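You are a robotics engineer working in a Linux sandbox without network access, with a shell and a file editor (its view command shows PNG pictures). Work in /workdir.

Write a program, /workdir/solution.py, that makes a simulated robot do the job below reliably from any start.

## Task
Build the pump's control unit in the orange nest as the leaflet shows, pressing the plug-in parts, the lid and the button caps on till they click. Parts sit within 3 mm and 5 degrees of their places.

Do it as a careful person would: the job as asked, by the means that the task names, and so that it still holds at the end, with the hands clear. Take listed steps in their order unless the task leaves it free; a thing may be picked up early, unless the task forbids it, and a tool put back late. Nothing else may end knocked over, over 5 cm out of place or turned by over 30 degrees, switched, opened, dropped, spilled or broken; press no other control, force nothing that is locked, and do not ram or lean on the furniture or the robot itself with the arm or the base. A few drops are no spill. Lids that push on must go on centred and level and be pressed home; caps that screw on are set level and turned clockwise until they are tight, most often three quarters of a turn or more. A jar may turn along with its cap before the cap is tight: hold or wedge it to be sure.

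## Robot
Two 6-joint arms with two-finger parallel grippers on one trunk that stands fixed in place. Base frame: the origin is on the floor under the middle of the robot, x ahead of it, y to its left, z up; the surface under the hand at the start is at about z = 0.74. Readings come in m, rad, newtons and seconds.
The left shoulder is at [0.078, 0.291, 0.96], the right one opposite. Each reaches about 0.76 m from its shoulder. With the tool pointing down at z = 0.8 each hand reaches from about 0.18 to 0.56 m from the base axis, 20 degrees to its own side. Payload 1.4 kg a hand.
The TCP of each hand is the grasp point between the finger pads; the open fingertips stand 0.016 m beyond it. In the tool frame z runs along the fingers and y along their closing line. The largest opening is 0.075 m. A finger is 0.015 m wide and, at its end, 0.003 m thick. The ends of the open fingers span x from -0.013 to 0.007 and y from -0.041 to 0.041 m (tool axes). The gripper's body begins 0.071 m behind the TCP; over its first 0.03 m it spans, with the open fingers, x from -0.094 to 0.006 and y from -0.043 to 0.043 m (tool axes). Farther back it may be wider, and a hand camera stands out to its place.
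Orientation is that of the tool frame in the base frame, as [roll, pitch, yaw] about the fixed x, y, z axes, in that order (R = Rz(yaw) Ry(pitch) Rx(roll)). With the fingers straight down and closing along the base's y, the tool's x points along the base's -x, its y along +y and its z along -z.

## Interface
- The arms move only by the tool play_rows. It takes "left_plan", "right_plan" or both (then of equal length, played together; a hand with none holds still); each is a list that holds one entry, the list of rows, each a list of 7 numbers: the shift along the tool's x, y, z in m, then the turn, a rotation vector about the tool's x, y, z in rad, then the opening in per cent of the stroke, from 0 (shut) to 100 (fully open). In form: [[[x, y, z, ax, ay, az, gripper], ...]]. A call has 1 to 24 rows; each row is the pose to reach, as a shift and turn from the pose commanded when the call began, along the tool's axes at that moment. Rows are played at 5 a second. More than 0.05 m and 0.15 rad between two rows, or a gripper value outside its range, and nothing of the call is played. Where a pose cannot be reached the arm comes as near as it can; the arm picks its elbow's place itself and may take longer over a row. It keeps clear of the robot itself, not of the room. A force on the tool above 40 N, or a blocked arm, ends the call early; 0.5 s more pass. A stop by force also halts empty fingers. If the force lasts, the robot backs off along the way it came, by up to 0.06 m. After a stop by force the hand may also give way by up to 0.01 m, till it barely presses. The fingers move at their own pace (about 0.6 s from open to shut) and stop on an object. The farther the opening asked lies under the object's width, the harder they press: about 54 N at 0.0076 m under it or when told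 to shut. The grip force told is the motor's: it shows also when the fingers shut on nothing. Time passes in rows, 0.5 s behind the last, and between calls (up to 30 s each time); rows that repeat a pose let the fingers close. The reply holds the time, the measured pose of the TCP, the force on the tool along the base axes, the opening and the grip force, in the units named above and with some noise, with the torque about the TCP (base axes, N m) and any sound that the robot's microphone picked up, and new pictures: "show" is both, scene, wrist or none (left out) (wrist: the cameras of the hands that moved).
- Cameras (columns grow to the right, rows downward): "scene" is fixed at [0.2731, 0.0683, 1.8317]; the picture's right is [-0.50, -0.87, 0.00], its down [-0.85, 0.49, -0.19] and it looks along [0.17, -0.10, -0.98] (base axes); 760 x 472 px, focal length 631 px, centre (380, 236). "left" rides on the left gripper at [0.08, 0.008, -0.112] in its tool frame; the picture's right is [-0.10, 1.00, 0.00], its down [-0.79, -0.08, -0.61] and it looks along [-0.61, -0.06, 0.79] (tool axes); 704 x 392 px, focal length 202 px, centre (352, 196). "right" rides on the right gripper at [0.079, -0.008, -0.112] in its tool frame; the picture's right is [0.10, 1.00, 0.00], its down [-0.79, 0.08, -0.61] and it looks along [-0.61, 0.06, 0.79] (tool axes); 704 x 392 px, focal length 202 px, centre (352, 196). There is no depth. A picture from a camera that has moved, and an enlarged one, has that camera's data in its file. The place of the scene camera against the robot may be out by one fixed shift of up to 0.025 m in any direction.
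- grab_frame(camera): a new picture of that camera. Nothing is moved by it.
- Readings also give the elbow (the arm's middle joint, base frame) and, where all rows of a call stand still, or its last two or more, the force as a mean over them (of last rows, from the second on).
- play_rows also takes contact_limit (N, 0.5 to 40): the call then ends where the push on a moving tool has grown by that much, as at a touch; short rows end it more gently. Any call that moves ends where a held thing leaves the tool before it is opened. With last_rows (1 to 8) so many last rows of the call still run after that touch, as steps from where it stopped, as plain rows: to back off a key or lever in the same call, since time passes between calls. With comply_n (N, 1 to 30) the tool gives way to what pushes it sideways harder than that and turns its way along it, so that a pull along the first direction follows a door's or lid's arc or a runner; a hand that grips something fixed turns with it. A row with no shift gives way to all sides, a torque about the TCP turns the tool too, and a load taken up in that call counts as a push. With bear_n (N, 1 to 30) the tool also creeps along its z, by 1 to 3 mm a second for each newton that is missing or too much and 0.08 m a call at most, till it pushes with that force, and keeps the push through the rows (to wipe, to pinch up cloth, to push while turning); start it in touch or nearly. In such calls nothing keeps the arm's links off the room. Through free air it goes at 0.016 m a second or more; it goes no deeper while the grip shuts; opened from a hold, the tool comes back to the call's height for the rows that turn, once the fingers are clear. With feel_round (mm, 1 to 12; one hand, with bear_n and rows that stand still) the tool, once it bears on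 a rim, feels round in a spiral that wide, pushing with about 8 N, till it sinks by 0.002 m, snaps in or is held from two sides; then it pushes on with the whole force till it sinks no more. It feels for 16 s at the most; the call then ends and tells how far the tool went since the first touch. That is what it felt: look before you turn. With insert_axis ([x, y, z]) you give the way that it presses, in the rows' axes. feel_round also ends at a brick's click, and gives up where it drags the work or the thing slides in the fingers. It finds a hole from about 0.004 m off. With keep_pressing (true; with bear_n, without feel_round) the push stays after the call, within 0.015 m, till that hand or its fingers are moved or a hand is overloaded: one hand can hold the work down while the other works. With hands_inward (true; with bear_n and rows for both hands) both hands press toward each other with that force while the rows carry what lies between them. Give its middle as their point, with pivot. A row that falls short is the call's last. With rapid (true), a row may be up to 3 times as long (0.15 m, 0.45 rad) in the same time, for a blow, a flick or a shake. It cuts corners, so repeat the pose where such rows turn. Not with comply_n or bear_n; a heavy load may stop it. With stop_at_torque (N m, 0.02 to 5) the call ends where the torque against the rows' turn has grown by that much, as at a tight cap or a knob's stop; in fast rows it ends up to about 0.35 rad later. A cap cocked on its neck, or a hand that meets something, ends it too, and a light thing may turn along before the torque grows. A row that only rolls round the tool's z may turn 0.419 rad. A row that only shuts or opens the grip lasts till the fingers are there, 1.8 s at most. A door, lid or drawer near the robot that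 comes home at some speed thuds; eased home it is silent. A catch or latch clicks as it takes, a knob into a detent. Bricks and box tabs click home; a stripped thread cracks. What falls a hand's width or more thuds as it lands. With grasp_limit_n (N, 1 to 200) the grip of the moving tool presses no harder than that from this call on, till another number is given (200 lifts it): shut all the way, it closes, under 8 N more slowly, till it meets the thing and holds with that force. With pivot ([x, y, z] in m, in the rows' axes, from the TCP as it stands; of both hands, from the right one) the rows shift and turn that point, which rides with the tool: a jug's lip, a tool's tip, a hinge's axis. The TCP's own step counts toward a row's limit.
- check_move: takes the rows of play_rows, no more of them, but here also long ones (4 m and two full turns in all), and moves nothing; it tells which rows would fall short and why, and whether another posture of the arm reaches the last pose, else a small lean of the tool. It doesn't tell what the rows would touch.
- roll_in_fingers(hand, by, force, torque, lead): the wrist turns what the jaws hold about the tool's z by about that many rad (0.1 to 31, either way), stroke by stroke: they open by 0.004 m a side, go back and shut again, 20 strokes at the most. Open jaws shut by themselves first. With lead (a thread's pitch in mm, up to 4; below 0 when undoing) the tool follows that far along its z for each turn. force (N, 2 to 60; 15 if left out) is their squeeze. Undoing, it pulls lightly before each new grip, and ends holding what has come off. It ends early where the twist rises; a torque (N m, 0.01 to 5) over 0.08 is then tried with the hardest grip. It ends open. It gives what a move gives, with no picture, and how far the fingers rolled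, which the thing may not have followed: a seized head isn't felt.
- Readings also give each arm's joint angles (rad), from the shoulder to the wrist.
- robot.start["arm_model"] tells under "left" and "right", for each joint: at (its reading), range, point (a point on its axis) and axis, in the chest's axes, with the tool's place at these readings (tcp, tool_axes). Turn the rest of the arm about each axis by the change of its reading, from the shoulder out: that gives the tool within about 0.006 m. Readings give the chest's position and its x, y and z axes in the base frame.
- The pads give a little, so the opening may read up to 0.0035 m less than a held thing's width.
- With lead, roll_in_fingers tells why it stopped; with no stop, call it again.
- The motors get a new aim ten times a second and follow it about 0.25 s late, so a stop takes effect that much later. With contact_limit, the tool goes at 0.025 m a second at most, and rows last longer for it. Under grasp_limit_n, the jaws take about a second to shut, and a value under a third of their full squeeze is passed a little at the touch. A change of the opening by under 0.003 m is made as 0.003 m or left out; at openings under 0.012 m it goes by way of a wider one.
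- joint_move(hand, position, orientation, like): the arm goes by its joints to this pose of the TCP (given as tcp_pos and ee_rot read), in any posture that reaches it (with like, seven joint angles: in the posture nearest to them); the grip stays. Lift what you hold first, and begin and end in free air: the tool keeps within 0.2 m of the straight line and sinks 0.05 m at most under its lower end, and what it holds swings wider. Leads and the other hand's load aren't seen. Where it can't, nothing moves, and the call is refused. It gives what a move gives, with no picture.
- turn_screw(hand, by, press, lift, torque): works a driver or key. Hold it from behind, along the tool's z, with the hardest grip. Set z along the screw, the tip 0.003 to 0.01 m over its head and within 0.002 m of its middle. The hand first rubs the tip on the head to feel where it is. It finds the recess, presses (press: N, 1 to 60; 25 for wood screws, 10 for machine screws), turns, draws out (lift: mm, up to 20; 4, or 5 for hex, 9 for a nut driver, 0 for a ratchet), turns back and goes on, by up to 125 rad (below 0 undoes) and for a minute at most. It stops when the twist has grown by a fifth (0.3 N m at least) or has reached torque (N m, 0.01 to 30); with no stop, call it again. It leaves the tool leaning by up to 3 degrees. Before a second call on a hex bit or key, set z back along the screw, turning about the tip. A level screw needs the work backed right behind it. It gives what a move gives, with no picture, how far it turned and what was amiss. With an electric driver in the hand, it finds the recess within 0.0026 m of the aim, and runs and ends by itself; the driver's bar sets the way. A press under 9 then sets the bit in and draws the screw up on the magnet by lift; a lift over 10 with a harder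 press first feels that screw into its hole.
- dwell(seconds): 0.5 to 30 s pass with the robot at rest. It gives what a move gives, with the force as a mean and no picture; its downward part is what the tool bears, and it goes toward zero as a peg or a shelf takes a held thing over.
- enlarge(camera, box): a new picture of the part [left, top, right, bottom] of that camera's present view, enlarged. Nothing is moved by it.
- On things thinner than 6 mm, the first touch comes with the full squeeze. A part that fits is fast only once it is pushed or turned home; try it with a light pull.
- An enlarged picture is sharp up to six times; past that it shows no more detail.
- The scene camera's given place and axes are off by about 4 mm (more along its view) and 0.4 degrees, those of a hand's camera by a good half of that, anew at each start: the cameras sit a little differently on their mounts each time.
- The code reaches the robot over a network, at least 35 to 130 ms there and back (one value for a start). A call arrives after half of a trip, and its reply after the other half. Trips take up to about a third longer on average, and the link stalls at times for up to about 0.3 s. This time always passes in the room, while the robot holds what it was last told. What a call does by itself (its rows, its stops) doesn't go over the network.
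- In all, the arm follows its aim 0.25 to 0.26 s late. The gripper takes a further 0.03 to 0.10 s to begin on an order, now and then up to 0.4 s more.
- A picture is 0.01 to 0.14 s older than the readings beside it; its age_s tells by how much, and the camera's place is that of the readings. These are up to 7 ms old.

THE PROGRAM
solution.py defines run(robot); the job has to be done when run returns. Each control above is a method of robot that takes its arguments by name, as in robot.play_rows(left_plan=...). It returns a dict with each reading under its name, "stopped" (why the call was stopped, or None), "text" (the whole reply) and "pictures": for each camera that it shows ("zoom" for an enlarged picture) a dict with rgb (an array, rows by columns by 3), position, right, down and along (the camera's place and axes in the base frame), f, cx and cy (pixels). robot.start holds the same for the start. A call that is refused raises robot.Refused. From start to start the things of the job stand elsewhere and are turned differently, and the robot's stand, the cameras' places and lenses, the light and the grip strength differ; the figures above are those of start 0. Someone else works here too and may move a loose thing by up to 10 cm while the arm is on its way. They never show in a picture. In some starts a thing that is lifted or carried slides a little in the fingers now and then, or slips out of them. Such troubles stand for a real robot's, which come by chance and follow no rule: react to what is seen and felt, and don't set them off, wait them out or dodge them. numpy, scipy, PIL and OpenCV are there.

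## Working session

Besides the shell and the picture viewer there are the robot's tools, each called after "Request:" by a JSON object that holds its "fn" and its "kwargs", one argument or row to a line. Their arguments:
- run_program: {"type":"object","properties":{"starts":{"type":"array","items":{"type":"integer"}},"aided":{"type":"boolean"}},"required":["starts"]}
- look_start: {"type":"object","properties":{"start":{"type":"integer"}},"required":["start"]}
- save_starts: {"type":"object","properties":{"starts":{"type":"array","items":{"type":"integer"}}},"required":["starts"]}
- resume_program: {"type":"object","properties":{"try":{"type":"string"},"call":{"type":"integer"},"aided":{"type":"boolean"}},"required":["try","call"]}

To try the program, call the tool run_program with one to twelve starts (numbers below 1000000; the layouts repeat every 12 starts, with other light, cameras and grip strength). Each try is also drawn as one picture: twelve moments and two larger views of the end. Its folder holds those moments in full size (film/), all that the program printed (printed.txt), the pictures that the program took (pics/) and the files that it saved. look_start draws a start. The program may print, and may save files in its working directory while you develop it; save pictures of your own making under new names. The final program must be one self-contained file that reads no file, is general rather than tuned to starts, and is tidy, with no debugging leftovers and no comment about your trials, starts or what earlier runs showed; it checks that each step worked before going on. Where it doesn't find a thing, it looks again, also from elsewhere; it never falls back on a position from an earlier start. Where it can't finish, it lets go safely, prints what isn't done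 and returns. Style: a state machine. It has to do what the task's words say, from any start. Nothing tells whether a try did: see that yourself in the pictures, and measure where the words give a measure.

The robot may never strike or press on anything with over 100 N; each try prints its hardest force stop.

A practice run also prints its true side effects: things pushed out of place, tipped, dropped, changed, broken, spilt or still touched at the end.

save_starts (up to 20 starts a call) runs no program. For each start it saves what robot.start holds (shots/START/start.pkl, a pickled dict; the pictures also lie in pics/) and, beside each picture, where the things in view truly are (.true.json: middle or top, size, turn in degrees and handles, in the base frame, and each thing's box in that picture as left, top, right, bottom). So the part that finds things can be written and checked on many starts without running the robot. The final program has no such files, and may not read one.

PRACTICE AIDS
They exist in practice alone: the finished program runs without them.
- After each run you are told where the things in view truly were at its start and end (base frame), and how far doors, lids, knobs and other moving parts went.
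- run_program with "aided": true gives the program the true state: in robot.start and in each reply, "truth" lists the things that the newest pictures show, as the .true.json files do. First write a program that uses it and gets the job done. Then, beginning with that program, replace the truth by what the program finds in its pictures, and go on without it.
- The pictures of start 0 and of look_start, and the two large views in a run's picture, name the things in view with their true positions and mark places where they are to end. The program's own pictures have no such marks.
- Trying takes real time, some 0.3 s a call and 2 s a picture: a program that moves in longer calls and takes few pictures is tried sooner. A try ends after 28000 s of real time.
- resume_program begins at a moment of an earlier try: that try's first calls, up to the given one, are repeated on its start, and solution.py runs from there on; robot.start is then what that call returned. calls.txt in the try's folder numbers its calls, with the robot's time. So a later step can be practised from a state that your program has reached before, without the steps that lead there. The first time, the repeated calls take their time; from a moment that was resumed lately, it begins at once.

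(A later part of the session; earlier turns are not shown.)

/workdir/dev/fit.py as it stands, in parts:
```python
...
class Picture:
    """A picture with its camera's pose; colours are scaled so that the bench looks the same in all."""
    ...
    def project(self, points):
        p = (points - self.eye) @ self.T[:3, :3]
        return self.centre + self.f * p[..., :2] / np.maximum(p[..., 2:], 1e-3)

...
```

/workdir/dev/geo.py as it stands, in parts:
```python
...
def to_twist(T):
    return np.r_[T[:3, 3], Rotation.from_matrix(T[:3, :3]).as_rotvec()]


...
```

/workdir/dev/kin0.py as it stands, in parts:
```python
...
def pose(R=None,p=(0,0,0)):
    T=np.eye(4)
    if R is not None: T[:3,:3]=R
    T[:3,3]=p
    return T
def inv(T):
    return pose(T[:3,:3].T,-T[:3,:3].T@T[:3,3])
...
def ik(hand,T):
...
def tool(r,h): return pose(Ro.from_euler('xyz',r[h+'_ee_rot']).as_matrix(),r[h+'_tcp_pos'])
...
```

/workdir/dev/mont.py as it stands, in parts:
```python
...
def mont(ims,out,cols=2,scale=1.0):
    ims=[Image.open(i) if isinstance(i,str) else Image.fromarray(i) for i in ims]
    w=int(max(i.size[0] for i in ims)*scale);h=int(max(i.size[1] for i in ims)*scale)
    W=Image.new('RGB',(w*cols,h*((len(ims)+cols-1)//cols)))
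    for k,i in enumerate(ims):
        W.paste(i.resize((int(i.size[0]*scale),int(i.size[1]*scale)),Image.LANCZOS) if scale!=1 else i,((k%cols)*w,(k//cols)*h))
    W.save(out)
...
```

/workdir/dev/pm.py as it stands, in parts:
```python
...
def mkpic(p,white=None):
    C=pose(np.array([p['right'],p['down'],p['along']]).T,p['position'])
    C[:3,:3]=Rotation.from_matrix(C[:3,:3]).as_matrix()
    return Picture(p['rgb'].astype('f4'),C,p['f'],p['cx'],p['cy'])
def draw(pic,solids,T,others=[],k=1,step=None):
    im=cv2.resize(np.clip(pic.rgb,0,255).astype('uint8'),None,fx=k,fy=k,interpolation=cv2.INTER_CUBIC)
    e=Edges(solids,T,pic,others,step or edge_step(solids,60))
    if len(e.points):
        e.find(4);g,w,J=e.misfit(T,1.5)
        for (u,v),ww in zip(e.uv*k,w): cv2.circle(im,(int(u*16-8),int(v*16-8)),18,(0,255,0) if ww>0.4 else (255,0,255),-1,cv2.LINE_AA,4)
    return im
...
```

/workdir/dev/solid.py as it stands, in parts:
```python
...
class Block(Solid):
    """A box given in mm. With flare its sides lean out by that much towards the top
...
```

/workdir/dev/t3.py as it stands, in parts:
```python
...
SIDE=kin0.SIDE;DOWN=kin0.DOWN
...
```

View /workdir/start0/pics/000_scene.png

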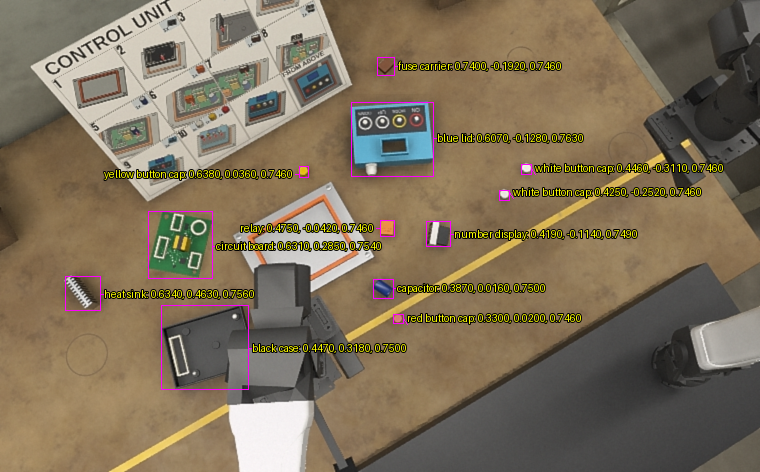

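View /workdir/start0/pics/000_left.png

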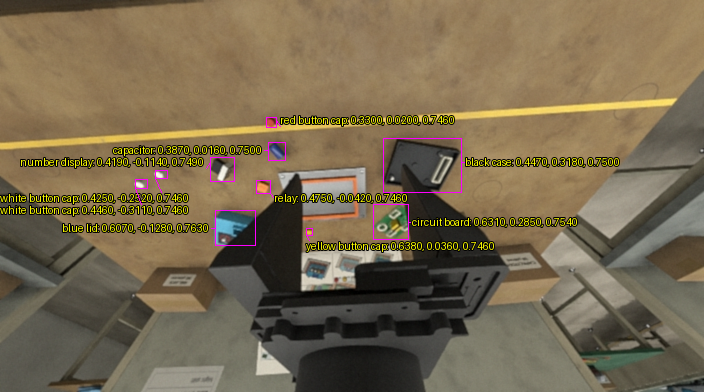

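```bash
cd /workdir; cat dev/t4.py dev/t3.py dev/mont.py dev/ex3.py; ls v; cat start0/pics/000_scene.true.json 2>/dev/null | head -c 1500; ls shots/0 shots/0/pics
```

```text
exec(open('/workdir/dev/t3.py').read().split("if __name__")[0])
AX=[2,1,1,1,0,2]
def torques(h,q):
    F=frames(h,q)
    masses=[(1,1.2,apply(F[1],[0,0,0.132])),(2,1.0,apply(F[2],[0.12,0,0.05])),(3,0.45,apply(F[3],[0,0,-0.05])),(4,0.35,apply(F[4],[0,0,-0.03])),(5,0.7,apply(F[5],[0,0,-0.07]))]
    return np.array([sum(np.cross(p-F[j][:3,3],[0,0,-9.81*m])@F[j][:3,AX[j]] for k,m,p in masses if k>=j) for j in range(6)])
CAM=pose(None,[0.08,0,-0.113])
CMD={}
for s_ in (2,4,8,10):
    prev={}
    for n,h,T,r,t,z in pickle.load(open(f'/workdir/runs/006_start{s_}/log.pkl','rb')):
        M=tool(r,h);a=SIDE[h];CMD[(s_,r['clock'])]=(kin0.ik(h,T)-kin0.ik(h,M))*np.array([-a,1,1,1,a,a])
def true_tool(h,q,x,mode,tau):
    tau,dq=tau
    s=SIDE[h];sg=np.array([-s,1,1,1,s,s])
    d=x[:6].copy()
    if 'g' in mode: d=d+x[12:18]*tau
    if 's' in mode: d=d+x[24:30]*np.tanh(tau/0.05)
    if 'd' in mode: d=d+x[42:48]*np.tanh(dq/0.001)
    if 'w' in mode: d=d+x[30:36]*np.sin(q)+x[36:42]*np.cos(q)
    T=frames(h,q+d*sg)[6]
    if 'b' in mode: B=pose(None,[0.06,0.3*s,0.92]);T=B@from_twist(x[18:24])@inv(B)@T
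    return T@CAM@from_twist(x[6:12])@inv(CAM)
SD=np.r_[[0.03]*6,[0.003]*3,[0.005]*3,[0,0.003,0.005,0.02,0.02,0.0],[0.003]*3,[0.01]*3,[0.01]*6,[0.01]*12,[0.005]*6]
def solve(s,mode,verbose=False):
    obs=D[s];keys=sorted({(n,tuple(t['centre'])) for n,h,X,r,t in obs})
    init={}
    pre=[]
    for n,h,X,r,t in obs:
        k=(n,tuple(t['centre']));c=np.mean(extent(PM[n][0](PM[n][1])),0)
        R=rot('z',t['yaw']*DEG);p=t['centre']-R@c;init[k]=np.array([p[0],p[1],t['yaw']*DEG])
        if n=='nest': init[k]=np.array([X[0,3],X[1,3],math.atan2(X[1,0],X[0,0])])
        M=tool(r,h);q=kin0.ik(h,M);pre.append((keys.index(k),h,q,inv(M)@X,(torques(h,q),CMD[(s,r['clock'])]),n))
    N=len(SD)
    def res(v,det=False):
        out=[];xs={'left':v[:N]*SD,'right':v[N:2*N]*SD};o=v[2*N:-1].reshape(-1,3)
        for i,h,q,rel,tau,n in pre:
            a=init[keys[i]]+o[i]*[0.001,0.001,0.01]
            Xt=pose(rot('z',a[2]),[a[0],a[1],0.74+(0.008+v[-1]*0.001 if n=='nest' else 0)])
            Xp=true_tool(h,q,xs[h],mode,tau)@rel
            out.append(np.r_[(Xp[:3,3]-Xt[:3,3])*1000,np.degrees(to_twist(Xp@inv(Xt))[3:])])
        out=np.array(out)
        if det: return out,xs,v[-1]
        pr=np.array([[0.03,0.03,0.05] if k[0]=='nest' else [2,2,1.5] for k in keys])
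        return np.r_[(out/[0.5,0.5,0.5,0.15,0.15,0.15]).ravel(),v[:2*N],(o*pr).ravel(),v[-1]*0.3]
    r=least_squares(res,np.zeros(2*N+3*len(keys)+1),method='lm',max_nfev=500)
    r=least_squares(res,r.x,loss='soft_l1',f_scale=2,max_nfev=8)
    out,xs,nz=res(r.x,True)
    print(s,mode,'mad',np.median(np.abs(out),0)*1.48,'nestz',round(8+nz,2))
    if verbose:
        for h in xs: print('   ',h,'off',np.degrees(xs[h][:6]),'cam',xs[h][6:9]*1000,np.degrees(xs[h][9:12]),'sag',np.degrees(xs[h][12:18]),'bl',np.degrees(xs[h][24:30]),'dir',np.degrees(xs[h][42:48]))
    return out,pre
if __name__=='__main__':
  for s in (2,4,8,10):
    for mode in ('','g','gd','gsd'): solve(s,mode,mode in('gsd',))
import sys,pickle,time,json;sys.path.insert(0,'/workdir/dev')
for f in ('geo','col','solid','fit','pm'): exec(open(f'/workdir/dev/{f}.py').read())
np.set_printoptions(precision=2,suppress=True,linewidth=200)
from scipy.optimize import least_squares
for k,v in pickle.load(open('/workdir/v/P.pkl','rb')).items(): PM[k][1].update(v)
V=pickle.load(open('/workdir/v/V.pkl','rb'))
def tool(r,h): return pose(Rotation.from_euler('xyz',r[h+'_ee_rot']).as_matrix(),r[h+'_tcp_pos'])
import kin0
SIDE=kin0.SIDE;DOWN=kin0.DOWN
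def frames(h,q):
    s=SIDE[h];T=pose(rot('z',-s*q[0]),[0.06,0.3*s,0.96]);F=[T]
    T=T@pose(rot('y',q[1]),[0.02,0,0]);F.append(T)
    T=T@pose(rot('y',q[2]-np.pi/2),[0,0,0.264]);F.append(T)
    T=T@pose(rot('y',q[3]-np.pi/2),[0.245,0,0.06]);F.append(T)
    T=T@pose(rot('x',s*(q[4]-np.pi/2)),[0,0,-0.074]);F.append(T)
    T=T@pose(rot('z',s*q[5]));F.append(T)
    F.append(T@pose(DOWN,[-0.044,0,-0.1663]))
    return F
D={}
for name in ('nest','black case','circuit board','blue lid'):
    m=np.percentile([v[1] for v in V[name]],70)
    for X,share,s,h,r,t in V[name]:
        if share>0.8*m: D.setdefault(s,[]).append((name,h,X,r,t))
if __name__=='__main__':
  for s in (2,8):
    for name,h,X,r,t in D[s]:
        M=tool(r,h);q=np.delete(r[h+'_joint angles'],2)
        if name=='nest': continue
        c=np.mean(extent(PM[name][0](PM[name][1])),0)
        R=rot('z',t['yaw']*DEG);Xt=pose(R,t['centre']-R@c);Xt[2,3]=0.74
        Mt=Xt@inv(X)@M
        print(s,h[0],name[:5],q,'dp',(Mt[:3,3]-M[:3,3])*1000,'world',np.degrees(to_twist(Mt@inv(M))[3:]),'tool',np.degrees(to_twist(inv(M)@Mt)[3:]))
import sys
from PIL import Image
def mont(ims,out,cols=2,scale=1.0):
    ims=[Image.open(i) if isinstance(i,str) else Image.fromarray(i) for i in ims]
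    w=int(max(i.size[0] for i in ims)*scale);h=int(max(i.size[1] for i in ims)*scale)
    W=Image.new('RGB',(w*cols,h*((len(ims)+cols-1)//cols)))
    for k,i in enumerate(ims):
        W.paste(i.resize((int(i.size[0]*scale),int(i.size[1]*scale)),Image.LANCZOS) if scale!=1 else i,((k%cols)*w,(k//cols)*h))
    W.save(out)
if __name__=='__main__':
    mont(sys.argv[4:],sys.argv[1],int(sys.argv[2]),float(sys.argv[3]))
import pickle
LOG=[]
def run(robot):
    rng=np.random.default_rng(int(robot.start['left_tcp_pos'][0]*1e4))
    th={}
    def upd(r):
        for t in r.get('truth',[]): th[t['name']]=t
    upd(robot.start)
    # nest from the scene picture
    p=robot.start['pictures']['scene'];a=p['rgb'].astype(float)
    m=(a[...,0]>1.55*a[...,1])&(a[...,1]>1.5*a[...,2])&(a[...,0]>140)
    v,u=np.nonzero(m);d=np.outer((u-p['cx'])/p['f'],p['right'])+np.outer((v-p['cy'])/p['f'],p['down'])+p['along']
    X=p['position']+d*((0.755-p['position'][2])/d[:,2])[:,None]
    X=X[(X[:,0]>0.35)&(X[:,0]<0.66)&(abs(X[:,1]-0.05)<0.25)&(np.hypot(*(X[:,:2]-th['relay']['centre'][:2]).T)>0.04)]
    c=(np.percentile(X,3,axis=0)+np.percentile(X,97,axis=0))/2
    th['nest']={'centre':c.tolist(),'yaw':-90,'tilt':0,'name':'nest'};print(c)
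    def jm(h,T):
        q=ik(h,T)
        return robot.joint_move(hand=h,position=T[:3,3].tolist(),orientation=Ro.from_matrix(T[:3,:3]).as_euler('xyz').tolist(),like=q7(q))
    def look(h,name,n,size,dist=(0.17,0.23)):
        for k in range(n):
            c=np.array(th[name]['centre'])
            for _ in range(3000):
                az=math.atan2(c[1]-0.3*SIDE[h],c[0]-0.06)
                R=rot('z',az)@rot('y',-math.radians(rng.uniform(-25,45)))@rot('x',math.radians(rng.uniform(-40,40)))@rot('z',math.radians(rng.uniform(-110,110)))@DOWN
                a=rng.uniform(0.2,0.42) if size<0.1 else rng.uniform(0.15,0.3);D=rng.uniform(*dist)
                loc=np.array([0.08,0,-0.113])+D*np.array([-math.sin(a),0,math.cos(a)])
                T=pose(R,c-R@loc);q=ik(h,T)
                pts=np.array([[0,.04,.016],[0,-.04,.016],[.08,0,-.11],[-.09,.06,-.07],[-.09,-.06,-.07],[-.044,0,-.17]])@R.T+T[:3,3]
                if ok(q,0.08) and q[2]>0.6 and pts[:,2].min()>0.81 and pts[:,0].max()<0.69 and pts[:,0].min()>0.22 and (R@[-math.sin(a),0,math.cos(a)])[2]<-0.62: break
            else: print('none',name);return
            try:
                jm(h,pose(R,T[:3,3]*[1,1,0]+[0,0,max(T[2,3],0.86)])) if k==0 and ok(ik(h,pose(R,T[:3,3]*[1,1,0]+[0,0,max(T[2,3],0.86)]))) else 0
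                r=jm(h,T)
            except robot.Refused as e: print('refused',e);continue
            M=tool(r,h);s=robot.start['pictures'][h];M0=tool(robot.start,h);Q=M[:3,:3]@M0[:3,:3].T
            p={**s,'position':M[:3,3]+Q@(s['position']-M0[:3,3]),**{k:Q@s[k] for k in('right','down','along')}}
            u,v=project(p,c);hh=min(max(202*(size/2+0.016)/D,33),150);w=hh*704/392
            z=robot.enlarge(camera=h,box=[int(max(0,u-w)),int(max(0,v-hh)),int(min(704,u+w)),int(max(0,v-hh)+2*hh)]);upd(z)
            LOG.append((name,h,T,r,dict(th[name]),z['pictures']['zoom']))
    def park(h): jm(h,pose(rot('z',0.7*SIDE[h])@DOWN,[0.28,0.48*SIDE[h],0.93]))
    park('right')
    look('left','nest',9,0.17,(0.2,0.28))
    look('left','black case',5,0.14)
    look('left','circuit board',5,0.11)
    if 'heat sink' in th: look('left','heat sink',3,0.06)
    park('left')
    look('right','nest',6,0.17,(0.2,0.28))
    look('right','blue lid',5,0.14)
    for n in ('capacitor','relay','fuse carrier','number display','white button cap','red button cap'):
        if n in th: look('right',n,2 if 'button' in n else 3,0.035)
    pickle.dump(LOG,open('log.pkl','wb'))
P.pkl
V.pkl
a.png
b.png
m0.png
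m1.png
m2.png
shots/0:
pics
start.pkl

shots/0/pics:
000_left.json
000_left.png
000_left.true.json
000_right.json
000_right.png
000_right.true.json
000_scene.json
000_scene.png
000_scene.true.json
```

```bash
cd /workdir; cat > /tmp/a.py <<'E'
import sys,pickle;sys.path.insert(0,'dev')
from kin0 import *
np.set_printoptions(precision=2,suppress=True,linewidth=220)
L=pickle.load(open('runs/008_start2/log.pkl','rb'))
rows={}
k=0;last=None
for tag,T,r in L:
    if tag[0]!='stair': continue
    if tag[1]!=last:
        k+=1;last=tag[1];base=ik('left',T)[tag[1]]-np.radians(tag[2])
    rows.setdefault((k,tag[1]),[]).append((tag[2],np.degrees(r['left_joint angles'][[0,1,3,4,5,6][tag[1]]]-base)))
print('cmd   ',np.array([a for a,b in rows[(1,0)]]))
for k,v in rows.items(): print(k,np.array([b for a,b in v]))
print(L[5][2]['text'])
L=pickle.load(open('runs/005_start2/log.pkl','rb'))
for l in L: print([type(x).__name__ if not isinstance(x,(str,int,float,tuple)) else x for x in l])
E
python3 /tmp/a.py; cat dev/ex2.py; cat shots/0/pics/000_scene.true.json | head -c 900
```

```text
cmd    [ 0.5  1.   1.5  2.   2.5  2.6  2.7  2.2  1.7  1.2  0.7  0.2 -0.3 -0.8 -0.9 -1.   0. ]
(1, 0) [ 0.1   0.73  1.41  1.7   2.27  2.39  2.5   2.27  1.87  1.7   1.01  0.38 -0.02 -0.48 -0.48 -0.88 -0.31]
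(2, 1) [-0.12  0.22  0.62  0.91  1.48  1.48  1.88  1.77  1.77  1.77  1.71  1.08  0.96  0.22  0.22  0.11  0.22]
(3, 2) [ 0.53  1.33  2.02  2.65  2.65  2.82  3.22  3.1   2.42  2.13  1.5   0.3   0.3  -0.68 -0.91 -0.91 -0.39]
(4, 3) [ 0.29  1.09  1.09  2.    2.29  2.29  2.29  2.29  2.18  1.78  1.37  1.09  0.17 -0.   -0.   -0.29 -0.29]
(5, 4) [ 0.4   0.52  1.15  1.55  2.01  2.01  2.01  2.01  1.84  1.55  1.32  0.8   0.   -0.17 -0.4  -0.4  -0.05]
(6, 5) [ 0.19  0.36  1.05  1.85  1.85  1.97  2.25  2.14  1.97  1.39  1.39  0.76  0.08 -0.55 -0.55 -0.55 -0.21]
(7, 0) [ 0.37  0.77  1.17  1.68  2.14  2.26  2.43  2.37  2.14  1.57  1.05  0.54  0.08 -0.55 -0.67 -0.67 -0.26]
(8, 1) [ 0.45  0.45  0.96  1.36  1.94  1.94  1.94  2.05  1.94  1.94  1.25  0.85  0.22  0.05  0.05 -0.35 -0.35]
(9, 2) [ 0.15  0.95  1.12  1.81  2.15  2.44  2.44  2.44  2.15  1.64  1.12  0.83  0.03 -0.25 -0.48 -0.48 -0.48]
(10, 3) [ 0.52  0.69  0.98  1.32  2.01  2.18  2.18  2.3   2.07  1.5   0.98  0.58  0.12 -0.39 -0.39 -0.39 -0.39]
(11, 4) [-0.03  0.2   0.66  1.4   1.86  1.86  1.86  1.86  1.86  1.69  1.17  0.66  0.26 -0.2  -0.2  -0.2  -0.2 ]
(12, 5) [ 0.03  0.43  1.06  1.58  2.04  2.04  2.38  2.27  2.04  1.58  1.06  0.66  0.26 -0.65 -0.65 -0.83 -0.43]
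clock: 13.8
left_tcp_pos: [0.5045, 0.3817, 0.8336]
left_ee_rot: [3.138, 0.159, 3.1]
left_contact_force: [-0.5, -0.1, 0.1]
left_wrist_torque: [0.02, -0.02, -0.01]
left_gripper_width: 0.0
left_gripper_force: 44.8
left_joint angles: [-0.173, 0.819, 0.0, 1.243, 0.925, 1.541, -0.213]
left_elbow: [0.27, 0.336, 1.1399]
right_tcp_pos: [0.3453, -0.2774, 0.9595]
right_ee_rot: [3.134, 0.003, -3.141]
right_contact_force: [0.2, -0.2, -0.4]
right_wrist_torque: [-0.01, 0.0, 0.0]
right_gripper_width: 0.0749
right_gripper_force: 0.0
right_joint angles: [0.065, 0.22, 0.0, 1.662, 1.257, 1.564, 0.065]
right_elbow: [0.1369, -0.2949, 1.2179]
left joints allow a turn about the tool's z of: [1.92, -2.269]
chest position: [-0.0002, 0.0001, 0.9599]
chest axes: [[1.0, 0.0, 0.0], [0.0, 1.0, 0.0], [0.0, 0.0, 1.0]]
['sidehand', 'right', 100, 'dict', 'dict']
['sidehand', 'right', 100, 'dict', 'dict']
['sidehand', 'right', 0, 'dict', 'dict']
['fingers', 'left', 100, 'dict', 'dict']
['fingers', 'left', 60, 'dict', 'dict']
['fingers', 'left', 25, 'dict', 'dict']
['fingers', 'left', 0, 'dict', 'dict']
['fingers', 'right', 100, 'dict', 'dict']
['fingers', 'right', 60, 'dict', 'dict']
['fingers', 'right', 25, 'dict', 'dict']
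['fingers', 'right', 0, 'dict', 'dict']
import pickle,time
LOG=[]
def run(robot):
    rng=np.random.default_rng(1)
    def jm(h,T):
        q=ik(h,T)
        return robot.joint_move(hand=h,position=T[:3,3].tolist(),orientation=Ro.from_matrix(T[:3,:3]).as_euler('xyz').tolist(),like=q7(q))
    def grip(h,g):
        return robot.play_rows(**{h+'_plan':[[[0,0,0,0,0,0,g]]]})
    t0=time.time()
    jm('left',pose(rot('z',0.6)@DOWN,[0.3,0.55,0.9]))
    for yaw in (0,90):
        r=jm('right',pose(rot('z',math.radians(-yaw))@DOWN,[0.4,-0.3,0.98]))
        for g in ((100,0) if yaw else (100,)):
            r=grip('right',g)
            p=robot.start['pictures']['scene']
            u,v=project(p,tool(r,'right')[:3,3]+[0,0,0.06])
            z=robot.enlarge(camera='scene',box=[int(u-130),int(v-80),int(u+130),int(v+80)])
            LOG.append(('sidehand','right',g,r,z['pictures']['zoom']))
    print('t',time.time()-t0)
    for h in ('left','right'):
        for g in (100,60,25,0):
            r=grip(h,g)
            z=robot.enlarge(camera=h,box=[176,130,528,326])
            LOG.append(('fingers',h,g,r,z['pictures']['zoom']))
            print(g,r[h+'_gripper_width'],r[h+'_gripper_force'],r['clock'],time.time()-t0)
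    print(r['text'])
    pickle.dump(LOG,open('log.pkl','wb'))
{"time_s": 0.0, "things": [{"name": "black case", "centre": [0.447, 0.318, 0.75], "size": [0.136, 0.104, 0.02], "yaw": -103.0, "tilt": 0, "foot_top_z": [0.74, 0.76], "box": [161, 305, 248, 389]}, {"name": "heat sink", "centre": [0.634, 0.463, 0.756], "size": [0.014, 0.06, 0.032], "yaw": 100.0, "tilt": 0, "foot_top_z": [0.74, 0.772], "box": [65, 276, 100, 310]}, {"name": "circuit board", "centre": [0.631, 0.285, 0.754], "size": [0.103, 0.09, 0.028], "yaw": -40.0, "tilt": 0, "foot_top_z": [0.74, 0.767], "box": [148, 211, 212, 278]}, {"name": "capacitor", "centre": [0.387, 0.016, 0.75], "size": [0.02, 0.02, 0.03], "yaw": -155.0, "tilt": 90, "foot_top_z": [0.74, 0.76], "box": [373, 279, 393, 298]}, {"name": "relay", "centre": [0.475, -0.042, 0.746], "size": [0.022, 0.013, 0.024], "yaw": -124.0, "tilt": 90, "foot_top_z": [0.74, 0.753], "box": [380, 220, 394, 236]}, {"name": "fuse carrier", "c
```

```bash
cd /workdir; cat > /tmp/a.py <<'E'
import sys,pickle,json;sys.path.insert(0,'dev')
from kin0 import *
from mont import mont
np.set_printoptions(precision=4,suppress=True,linewidth=220)
ims=[]
for n in ('capacitor','relay','fuse carrier','number display'):
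    k=0
    for s in (2,4,8,10):
        got=[z['rgb'][20:372,176:528] for name,h,T,r,t,z in pickle.load(open(f'runs/006_start{s}/log.pkl','rb')) if name==n]
        ims+=got[:2] if s in (2,8) else got[:1]
mont(ims,'v/a.png',6,0.72)
for s in range(12):
    st=pickle.load(open(f'shots/{s}/start.pkl','rb'))
    th={t['name']:t for c in ('scene','left','right') for t in json.load(open(f'shots/{s}/pics/000_{c}.true.json'))['things']}
    p=st['pictures']['left'];C=pose(np.array([p['right'],p['down'],p['along']]).T,p['position'])
    m=inv(tool(st,'left'))@C
    print(s,st['chest position'],m[:3,3],m[:3,2],[ (k,v['centre'],v['size'],v['yaw']) for k,v in th.items() if k not in('black case','heat sink','circuit board','capacitor','relay','fuse carrier','number display','blue lid') and 'cap' not in k])
print(p['position'],p['right'],p.keys())
E
python3 /tmp/a.py
```

```text
0 [-0.0, -0.0001, 0.9599] [ 0.0799  0.0077 -0.1126] [-0.6086 -0.0593  0.7911] []
1 [-0.0, -0.0, 0.96] [ 0.0795  0.0078 -0.1126] [-0.6107 -0.0609  0.7895] []
2 [-0.0002, 0.0001, 0.9599] [ 0.0793  0.008  -0.1126] [-0.6096 -0.0614  0.7904] []
3 [-0.0, 0.0, 0.96] [ 0.0795  0.0076 -0.1129] [-0.6096 -0.0579  0.7905] []
4 [-0.0001, 0.0, 0.96] [ 0.0794  0.0077 -0.1127] [-0.609  -0.0597  0.7909] []
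5 [0.0001, 0.0, 0.9602] [ 0.0798  0.0079 -0.1126] [-0.6101 -0.06    0.7901] []
6 [0.0, -0.0001, 0.96] [ 0.0794  0.0077 -0.1127] [-0.6108 -0.0587  0.7897] []
7 [0.0, 0.0, 0.96] [ 0.0797  0.0079 -0.1126] [-0.6094 -0.0605  0.7904] []
8 [0.0, -0.0, 0.9601] [ 0.08    0.0082 -0.1128] [-0.6094 -0.0597  0.7907] []
9 [0.0001, 0.0, 0.9601] [ 0.0795  0.0079 -0.1125] [-0.6091 -0.0614  0.7907] []
10 [0.0, -0.0001, 0.96] [ 0.0794  0.0075 -0.1128] [-0.6102 -0.0619  0.7898] []
11 [-0.0001, -0.0, 0.9599] [ 0.0795  0.008  -0.1125] [-0.6096 -0.0608  0.7904] []
[0.2205 0.2625 1.0707] [ 0.1109  0.9938 -0.0068] dict_keys(['position', 'right', 'down', 'along', 'f', 'cx', 'cy', 'age_s', 'rgb'])
```

View /workdir/v/a.png

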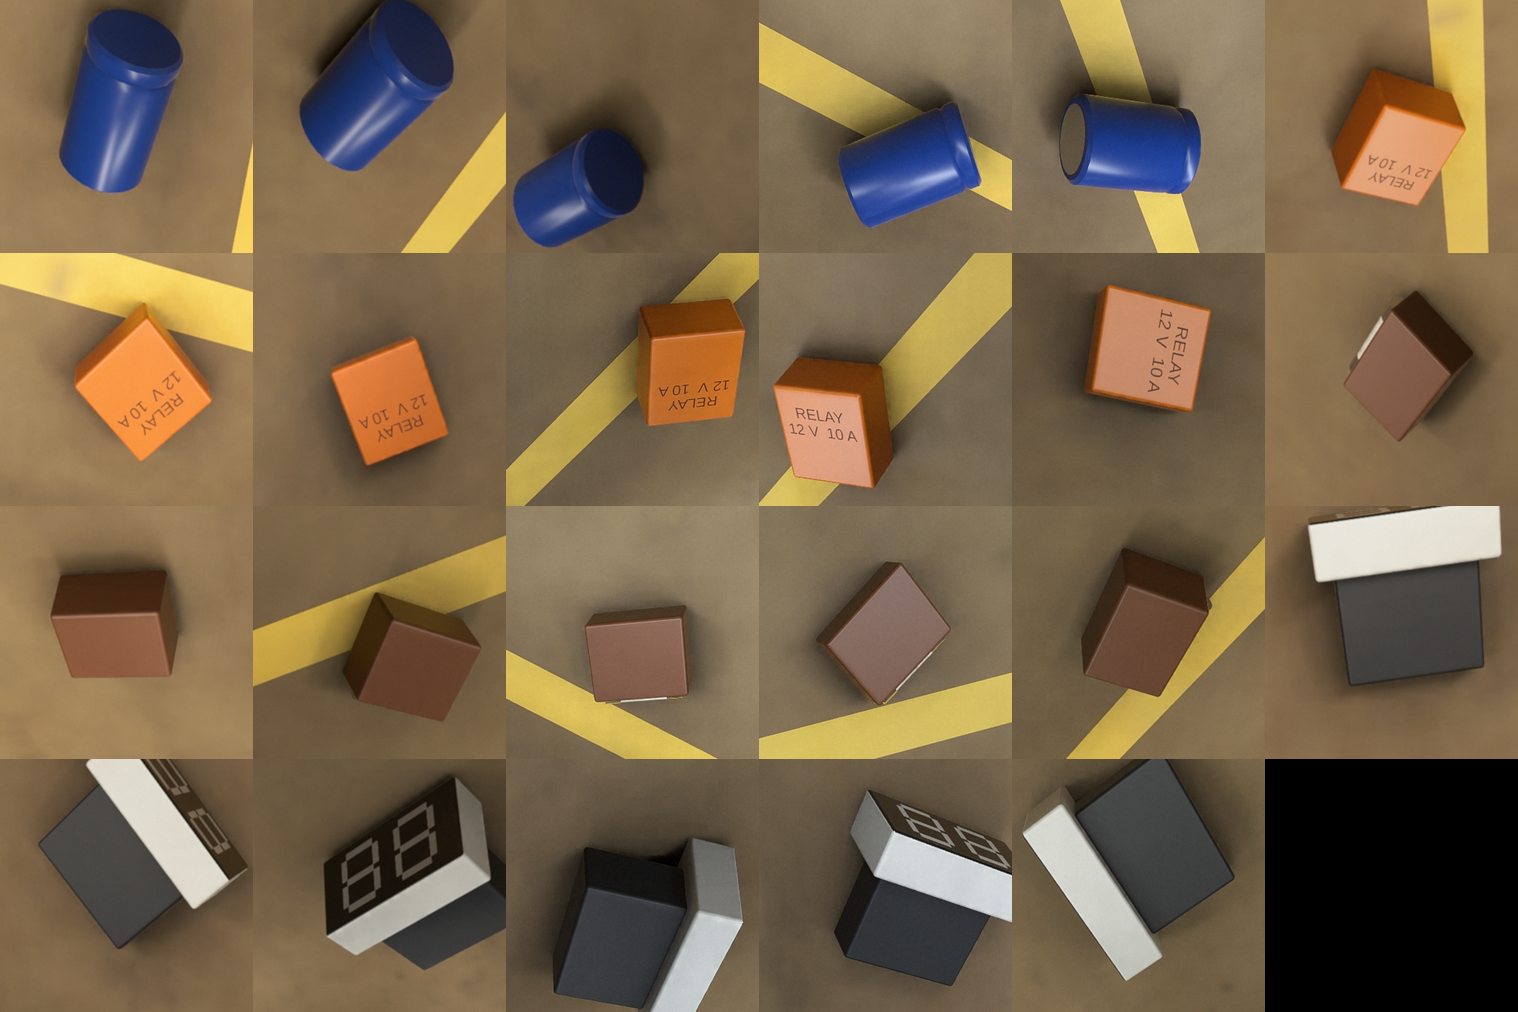

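```bash
cd /workdir; cat > /tmp/a.py <<'E'
import sys,pickle,json;sys.path.insert(0,'dev')
from kin0 import *
from mont import mont
np.set_printoptions(precision=5,suppress=True,linewidth=220)
L=pickle.load(open('runs/005_start2/log.pkl','rb'))
ims=[]
for tag,h,g,r,z in L:
    if tag=='fingers':
        print(h,g,r[h+'_gripper_width'],r[h+'_tcp_pos'],z['position'],z['along'],z['f'],z['cx'],z['cy'])
        if h=='left': ims.append(np.clip((z['rgb']/255.)**0.55*255,0,255).astype('uint8'))
mont(ims,'v/a.png',2,1)
E
python3 /tmp/a.py
```

```text
left 100 0.0749 [0.3018, 0.5525, 0.9051] [0.2313 0.5117 1.0163] [ 0.5428  0.3104 -0.7804] 404.8 352.0 132.0
left 60 0.0449 [0.3023, 0.5519, 0.9039] [0.2314 0.5116 1.0152] [ 0.5442  0.3051 -0.7815] 404.8 352.0 132.0
left 25 0.0191 [0.3023, 0.5518, 0.9039] [0.2315 0.5114 1.0152] [ 0.5437  0.3053 -0.7818] 404.8 352.0 132.0
left 0 0.0 [0.3021, 0.5519, 0.9035] [0.2315 0.5116 1.0149] [ 0.5427  0.3047 -0.7827] 404.8 352.0 132.0
right 100 0.0749 [0.4004, -0.299, 0.9779] [ 0.3935 -0.2195  1.0908] [ 0.0585 -0.6083 -0.7915] 404.8 352.0 132.0
right 60 0.0449 [0.4004, -0.299, 0.9779] [ 0.3935 -0.2195  1.0908] [ 0.0584 -0.6083 -0.7915] 404.8 352.0 132.0
right 25 0.0191 [0.4004, -0.299, 0.9779] [ 0.3935 -0.2195  1.0908] [ 0.0583 -0.6083 -0.7915] 404.8 352.0 132.0
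right 0 0.0 [0.4003, -0.299, 0.9779] [ 0.3935 -0.2195  1.0908] [ 0.0582 -0.6083 -0.7915] 404.8 352.0 132.0
```

View /workdir/v/a.png

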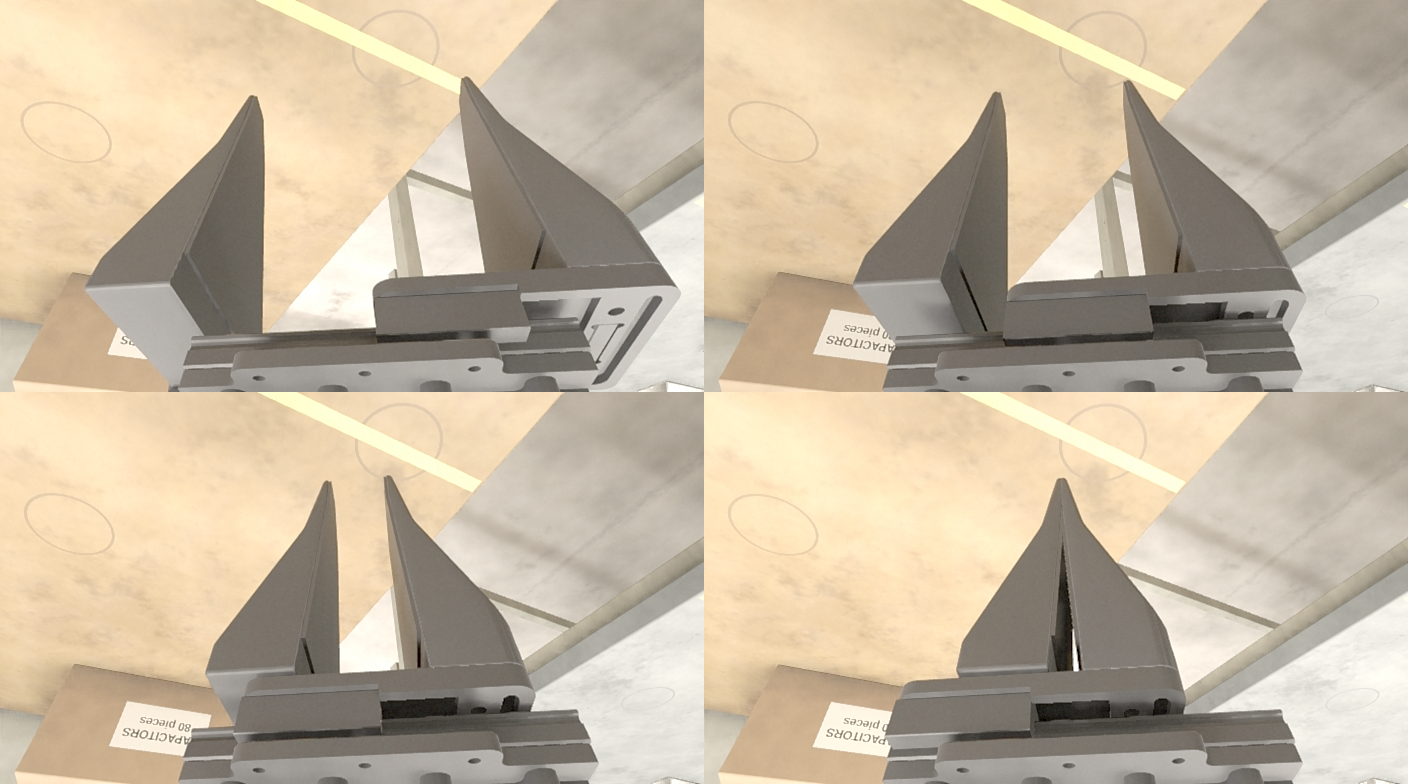

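```bash
cd /workdir; cat > /tmp/a.py <<'E'
exec(open('/workdir/dev/t3.py').read().split("D={}")[0])
from scipy.ndimage import map_coordinates
np.set_printoptions(precision=1)
def mount(h):
    s=SIDE[h];Ms=[]
    for k in range(24):
        st=pickle.load(open(f'shots/{k}/start.pkl','rb'));p=st['pictures'][h]
        Ms.append(inv(tool(st,h))@mkpic(p).T)
    return pose(Rotation.from_matrix([m[:3,:3] for m in Ms]).mean().as_matrix(),np.mean([m[:3,3] for m in Ms],0))
MT={h:mount(h) for h in SIDE}
for h in MT: print(h,(MT[h][:3,3]*1000).round(2).tolist(),Rotation.from_matrix(MT[h][:3,:3]).as_euler('xyz',degrees=True).round(3).tolist())
pickle.dump(MT,open('v/MT.pkl','wb'))
for s in (2,8):
  L=pickle.load(open(f'runs/005_start{s}/log.pkl','rb'))
  for h in SIDE:
    pics=[(r[h+'_gripper_width'],Picture(z['rgb'].astype('f4'),MT[h],z['f'],z['cx'],z['cy'])) for tag,hh,g,r,z in L if tag=='fingers' and hh==h and g>10]
    print(s,h)
    for ang in (31.5,33,35,37,40,44,48,52,56,60):
        d=np.array([-np.sin(ang*DEG),0,np.cos(ang*DEG)]);t=np.linspace(-0.75,0.75,3000);out=[]
        for sg in (-1,1):
            E=[]
            for w,p in pics:
                uv=p.project(p.eye+d+np.outer(t,[0,1,0]));g=map_coordinates(p.rgb.max(2),[uv[:,1]-.5,uv[:,0]-.5],order=1,mode='nearest')
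                dark=g<np.percentile(g,10)*0+85
                c=np.argmin(abs(t-(sg*(w/2+(0.002 if ang<36 else 0.005))-p.eye[1])/((0.0796-0.004)/np.sin(ang*DEG))))
                near=np.flatnonzero(dark)
                if not len(near): break
                c=near[np.argmin(abs(near-c))]
                a=b=c
                while a>0 and dark[a]: a-=1
                while b<2999 and dark[b]: b+=1
                E.append((sg*w/2,t[a],t[b]))
            if len(E)<3: continue
            E=np.array(E)
            for k in ((1,2) if sg<0 else (2,1)):
                (D,y0),res=np.linalg.lstsq(np.c_[E[:,k],np.ones(3)],E[:,0],rcond=None)[:2]
                P=p.eye+D*d;out.append(f'({P[0]*1000:6.1f} {(p.eye[1]-y0)*1000:6.1f} {P[2]*1000:6.1f})'+('?' if np.sqrt(res[0])>0.0004 else ' '))
        if s==2 or ang in (33,40,52): print(ang,*out)
E
python3 /tmp/a.py
```

```text
left [79.54, 7.83, -112.64] [-37.761, -0.013, 95.623]
right [79.46, -7.72, -112.85] [-37.746, -0.014, 84.427]
2 left
31.5 (   2.4   -0.2   13.2)  (   2.1    1.4   13.7)? (  -1.7    5.3   19.9)? (   1.8    3.0   14.2)?
33 (   2.4   -1.6    6.1)  (  -3.9    1.4   15.9)  (   2.2    6.2    6.4)  (   2.6    2.3    5.8) 
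35 (   1.9   -3.4   -1.7)  ( -10.1    1.4   15.3)  (   2.6    7.6   -2.8)  (   2.4    2.4   -2.5) 
37 (   2.2   -4.6  -10.0)  ( -12.9    1.7   10.1)  (   2.5    9.1  -10.5)  (   6.2    2.5  -15.3)?
40 (   2.2   -8.4  -20.5)  ( -18.4    1.8    4.1)  (   2.7   12.9  -21.1)  (   2.6    3.5  -20.9) 
44 (   2.3  -13.4  -32.7)  ( -25.5    1.6   -3.9)  (   2.9   17.9  -33.3)  (   6.0    3.8  -36.5)?
48 (   2.3  -17.9  -43.1)  ( -32.5    1.2  -11.7)  (  33.3    4.1  -71.0)? ( -35.2    9.3   -9.4)?
52 (   2.5  -21.6  -52.5)  ( -39.3    0.8  -19.8)  (  35.9    4.3  -78.5)? ( -67.1   11.2    1.9)?
56 (   2.6  -22.5  -60.7)  ( -46.8    0.2  -27.4)  (   0.7   26.8  -59.5)  ( -58.4    7.1  -19.6)?
60 ( -63.9  -33.6  -29.8)? (  55.5   35.4  -98.8)? (   0.5   26.9  -67.0)  (  20.6  -31.8  -78.6)?
2 right
31.5 (   8.5   -5.8    2.9)  (   1.1   -2.5   15.0)? (   8.4    2.7    3.1)  (   0.0   -0.4   16.7) 
33 (   8.6   -6.9   -3.8)  (  -3.8   -2.8   15.4)? (   8.3    3.9   -3.3)  (  -4.0   -0.5   15.6) 
35 (   8.8   -8.3  -12.0)  (  -9.4   -3.0   14.0)  (   8.7    5.1  -11.8)  (  -7.3   -0.9   11.0) 
37 (   8.9  -10.9  -19.2)  ( -15.2   -3.6   12.8)? (   8.8    7.6  -19.1)  ( -10.3   -1.0    6.3) 
40 (   8.7  -15.0  -28.6)  ( -21.6   -3.9    7.5)? (   8.6   11.7  -28.4)  ( -15.9   -1.0    0.8) 
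44 (   8.6  -19.7  -39.5)  ( -23.6   -2.9   -6.1)  (   8.6   16.3  -39.5)  ( -22.2   -0.8   -7.5) 
48 (   8.6  -23.6  -49.1)  ( -29.7   -3.2  -14.6)  (   8.6   20.4  -49.1)  ( -29.9   -0.2  -14.4) 
52 (   7.2  -25.8  -56.4)  ( -38.1   -3.5  -21.0)  (   6.7   24.2  -56.0)  ( -35.9    0.1  -22.7) 
56 (   7.3  -25.5  -64.2)  (   8.6   32.9  -65.1)? ( -28.8   25.3  -39.8)? (  47.6  -28.4  -91.4)?
60 ( -49.7  -29.5  -38.3)? (  24.9   35.6  -81.4)? (-215.1  120.3   57.2)? (  49.7  -33.2  -95.7)?
8 left
33 (   5.9   -7.5    0.8)  (  -4.5   -2.2   16.7)  (   5.7    3.7    1.0)  (  -4.0   -1.3   16.0)?
40 (   5.8  -15.6  -24.8)  ( -18.0   -2.2    3.6)  (   6.3   11.6  -25.3)  ( -23.8   -0.1   10.5)?
52 (  -1.2  -32.0  -49.5)? ( -38.4   -3.4  -20.5)  (   4.5   22.8  -54.0)  ( -39.7   -0.3  -19.5) 
8 right
33 (   5.5   -6.7    1.1)  (  -4.8   -1.6   16.8)  (   4.7    4.3    2.2)  (  -4.5   -1.1   16.5) 
40 (   5.7  -14.6  -25.0)  ( -17.5   -1.5    2.7)  (   5.4   11.9  -24.6)  ( -17.3   -1.4    2.4) 
52 (   4.1  -26.0  -53.9)  ( -12.1    4.7  -41.3)? (   4.9   24.0  -54.6)  ( -38.8    0.1  -20.4) 
```

```bash
cd /workdir; cat > /tmp/a.py <<'E'
exec(open('/workdir/dev/t3.py').read().split("D={}")[0])
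from mont import mont
MT=pickle.load(open('v/MT.pkl','rb'))
def m_f(p,w=74.9):
    S=[];h=w/2
    for s in (-1,1):
        for (z0,b0,t0),(z1,b1,t1) in (((p['zk'],p['bk'],p['tk']),(p['zt'],p['bt'],p['tt'])),((-50,p['bb'],p['tb']),(p['zk'],p['bk'],p['tk']))):
            S.append(Block('finger',(b0,p['xf']),sorted((s*h,s*(h+t0))),(z0,z1),flare=(b0-b1,0,(t1-t0)*(s<0),(t1-t0)*(s>0))))
    S.append(Block('hidden',(-94,8),(-66,66),(-101,-49)))
    return S
P=dict(zk=-8,bk=-28.6,tk=6.3,zt=15.5,bt=-9.5,tt=2.3,bb=-68,tb=23,xf=5.5)
def shade(colour,normal): return TOPS[colour]
views=[];S=m_f(P)
pics=[]
for k in range(24):
    st=pickle.load(open(f'shots/{k}/start.pkl','rb'))
    for h in SIDE:
        z=st['pictures'][h];pics.append(Picture(z['rgb'].astype('f4'),MT[h],z['f'],z['cx'],z['cy']))
for s in (2,8):
    for tag,h,g,r,z in pickle.load(open(f'runs/005_start{s}/log.pkl','rb')):
        if tag=='fingers' and g==100: pics.append(Picture(z['rgb'].astype('f4'),MT[h],z['f'],z['cx'],z['cy']))
for it in range(3):
    S=m_f(P);views=[];sh=[]
    for pic in pics:
        T,info,share=fit(S,np.eye(4),[pic],[],(np.eye(4),info6(0.003,0.002)),0.008);views.append([pic,T,[]]);sh.append(share)
    tw=np.array([to_twist(v[1]) for v in views[:48]])
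    print('mean',tw.mean(0)*1000,'sd',tw.std(0)*1000,'share',np.percentile(sh,[0,10,50,100]))
    if it==2: break
    _i=info6
    info6=lambda a,b:_i(0.003,0.0006)
    ba(m_f,P,views,['tk','bk','bt','tt','bb','tb','zk'],iters=3,reach=3)
    info6=_i
print([(to_twist(v[1])*1000).round(1) for v in views[48:]],[(to_twist(views[k][1])*1000).round(1) for k in (4,5,16,17)])
mont([draw(v[0],S,v[1],k=2)[0:600,200:1200] for v in views[48:50]]+[draw(v[0],S,v[1],k=4)[500:1100,900:1900] for v in views[4:6]],'v/a.png',2,0.7)
E
python3 /tmp/a.py
```

```text
mean [ 1.86 -0.22 -4.1   0.04 -1.5   0.04] sd [1.89 1.29 1.81 1.22 0.52 0.69] share [0.69 0.73 0.8  0.86]
tk=7.15 bk=-26.33 bt=-6.69 tt=2.63 bb=-45.44(±2.4) tb=23.62 zk=-10.48 res 0.11
mean [ 0.87 -0.22 -1.8  -0.03 -0.45  0.08] sd [1.92 1.29 1.81 1.32 0.58 0.84] share [0.83 0.88 0.93 0.97]
tk=7.19 bk=-25.90 bt=-6.26 tt=2.72 bb=-44.98(±2.1) tb=23.81 zk=-10.19 res 0.11
mean [ 0.71 -0.23 -1.68 -0.04 -0.07  0.07] sd [1.92 1.28 1.81 1.35 0.6  0.81] share [0.81 0.87 0.93 0.97]
[array([-3.2,  2.2, -1. ,  0.7,  0.9, -0.9]), array([ 2.9, -1.6, -1.5,  0.3,  3. ,  0.7]), array([ 0.6, -1.9,  0.9, -0.4, -0.1, -0.5]), array([-0.5, -1.3,  1.7, -1.1,  1.8,  1.5])] [array([-3.2,  2.2, -1.4,  0.8, -0.4, -0.5]), array([ 2.9, -1.6, -2.3,  0. ,  0.7,  0.2]), array([ 0.6, -1.9,  0.6,  0. , -0.4, -0.1]), array([-0. , -1.4,  0.3, -0.9,  0.3,  0.8])]
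```

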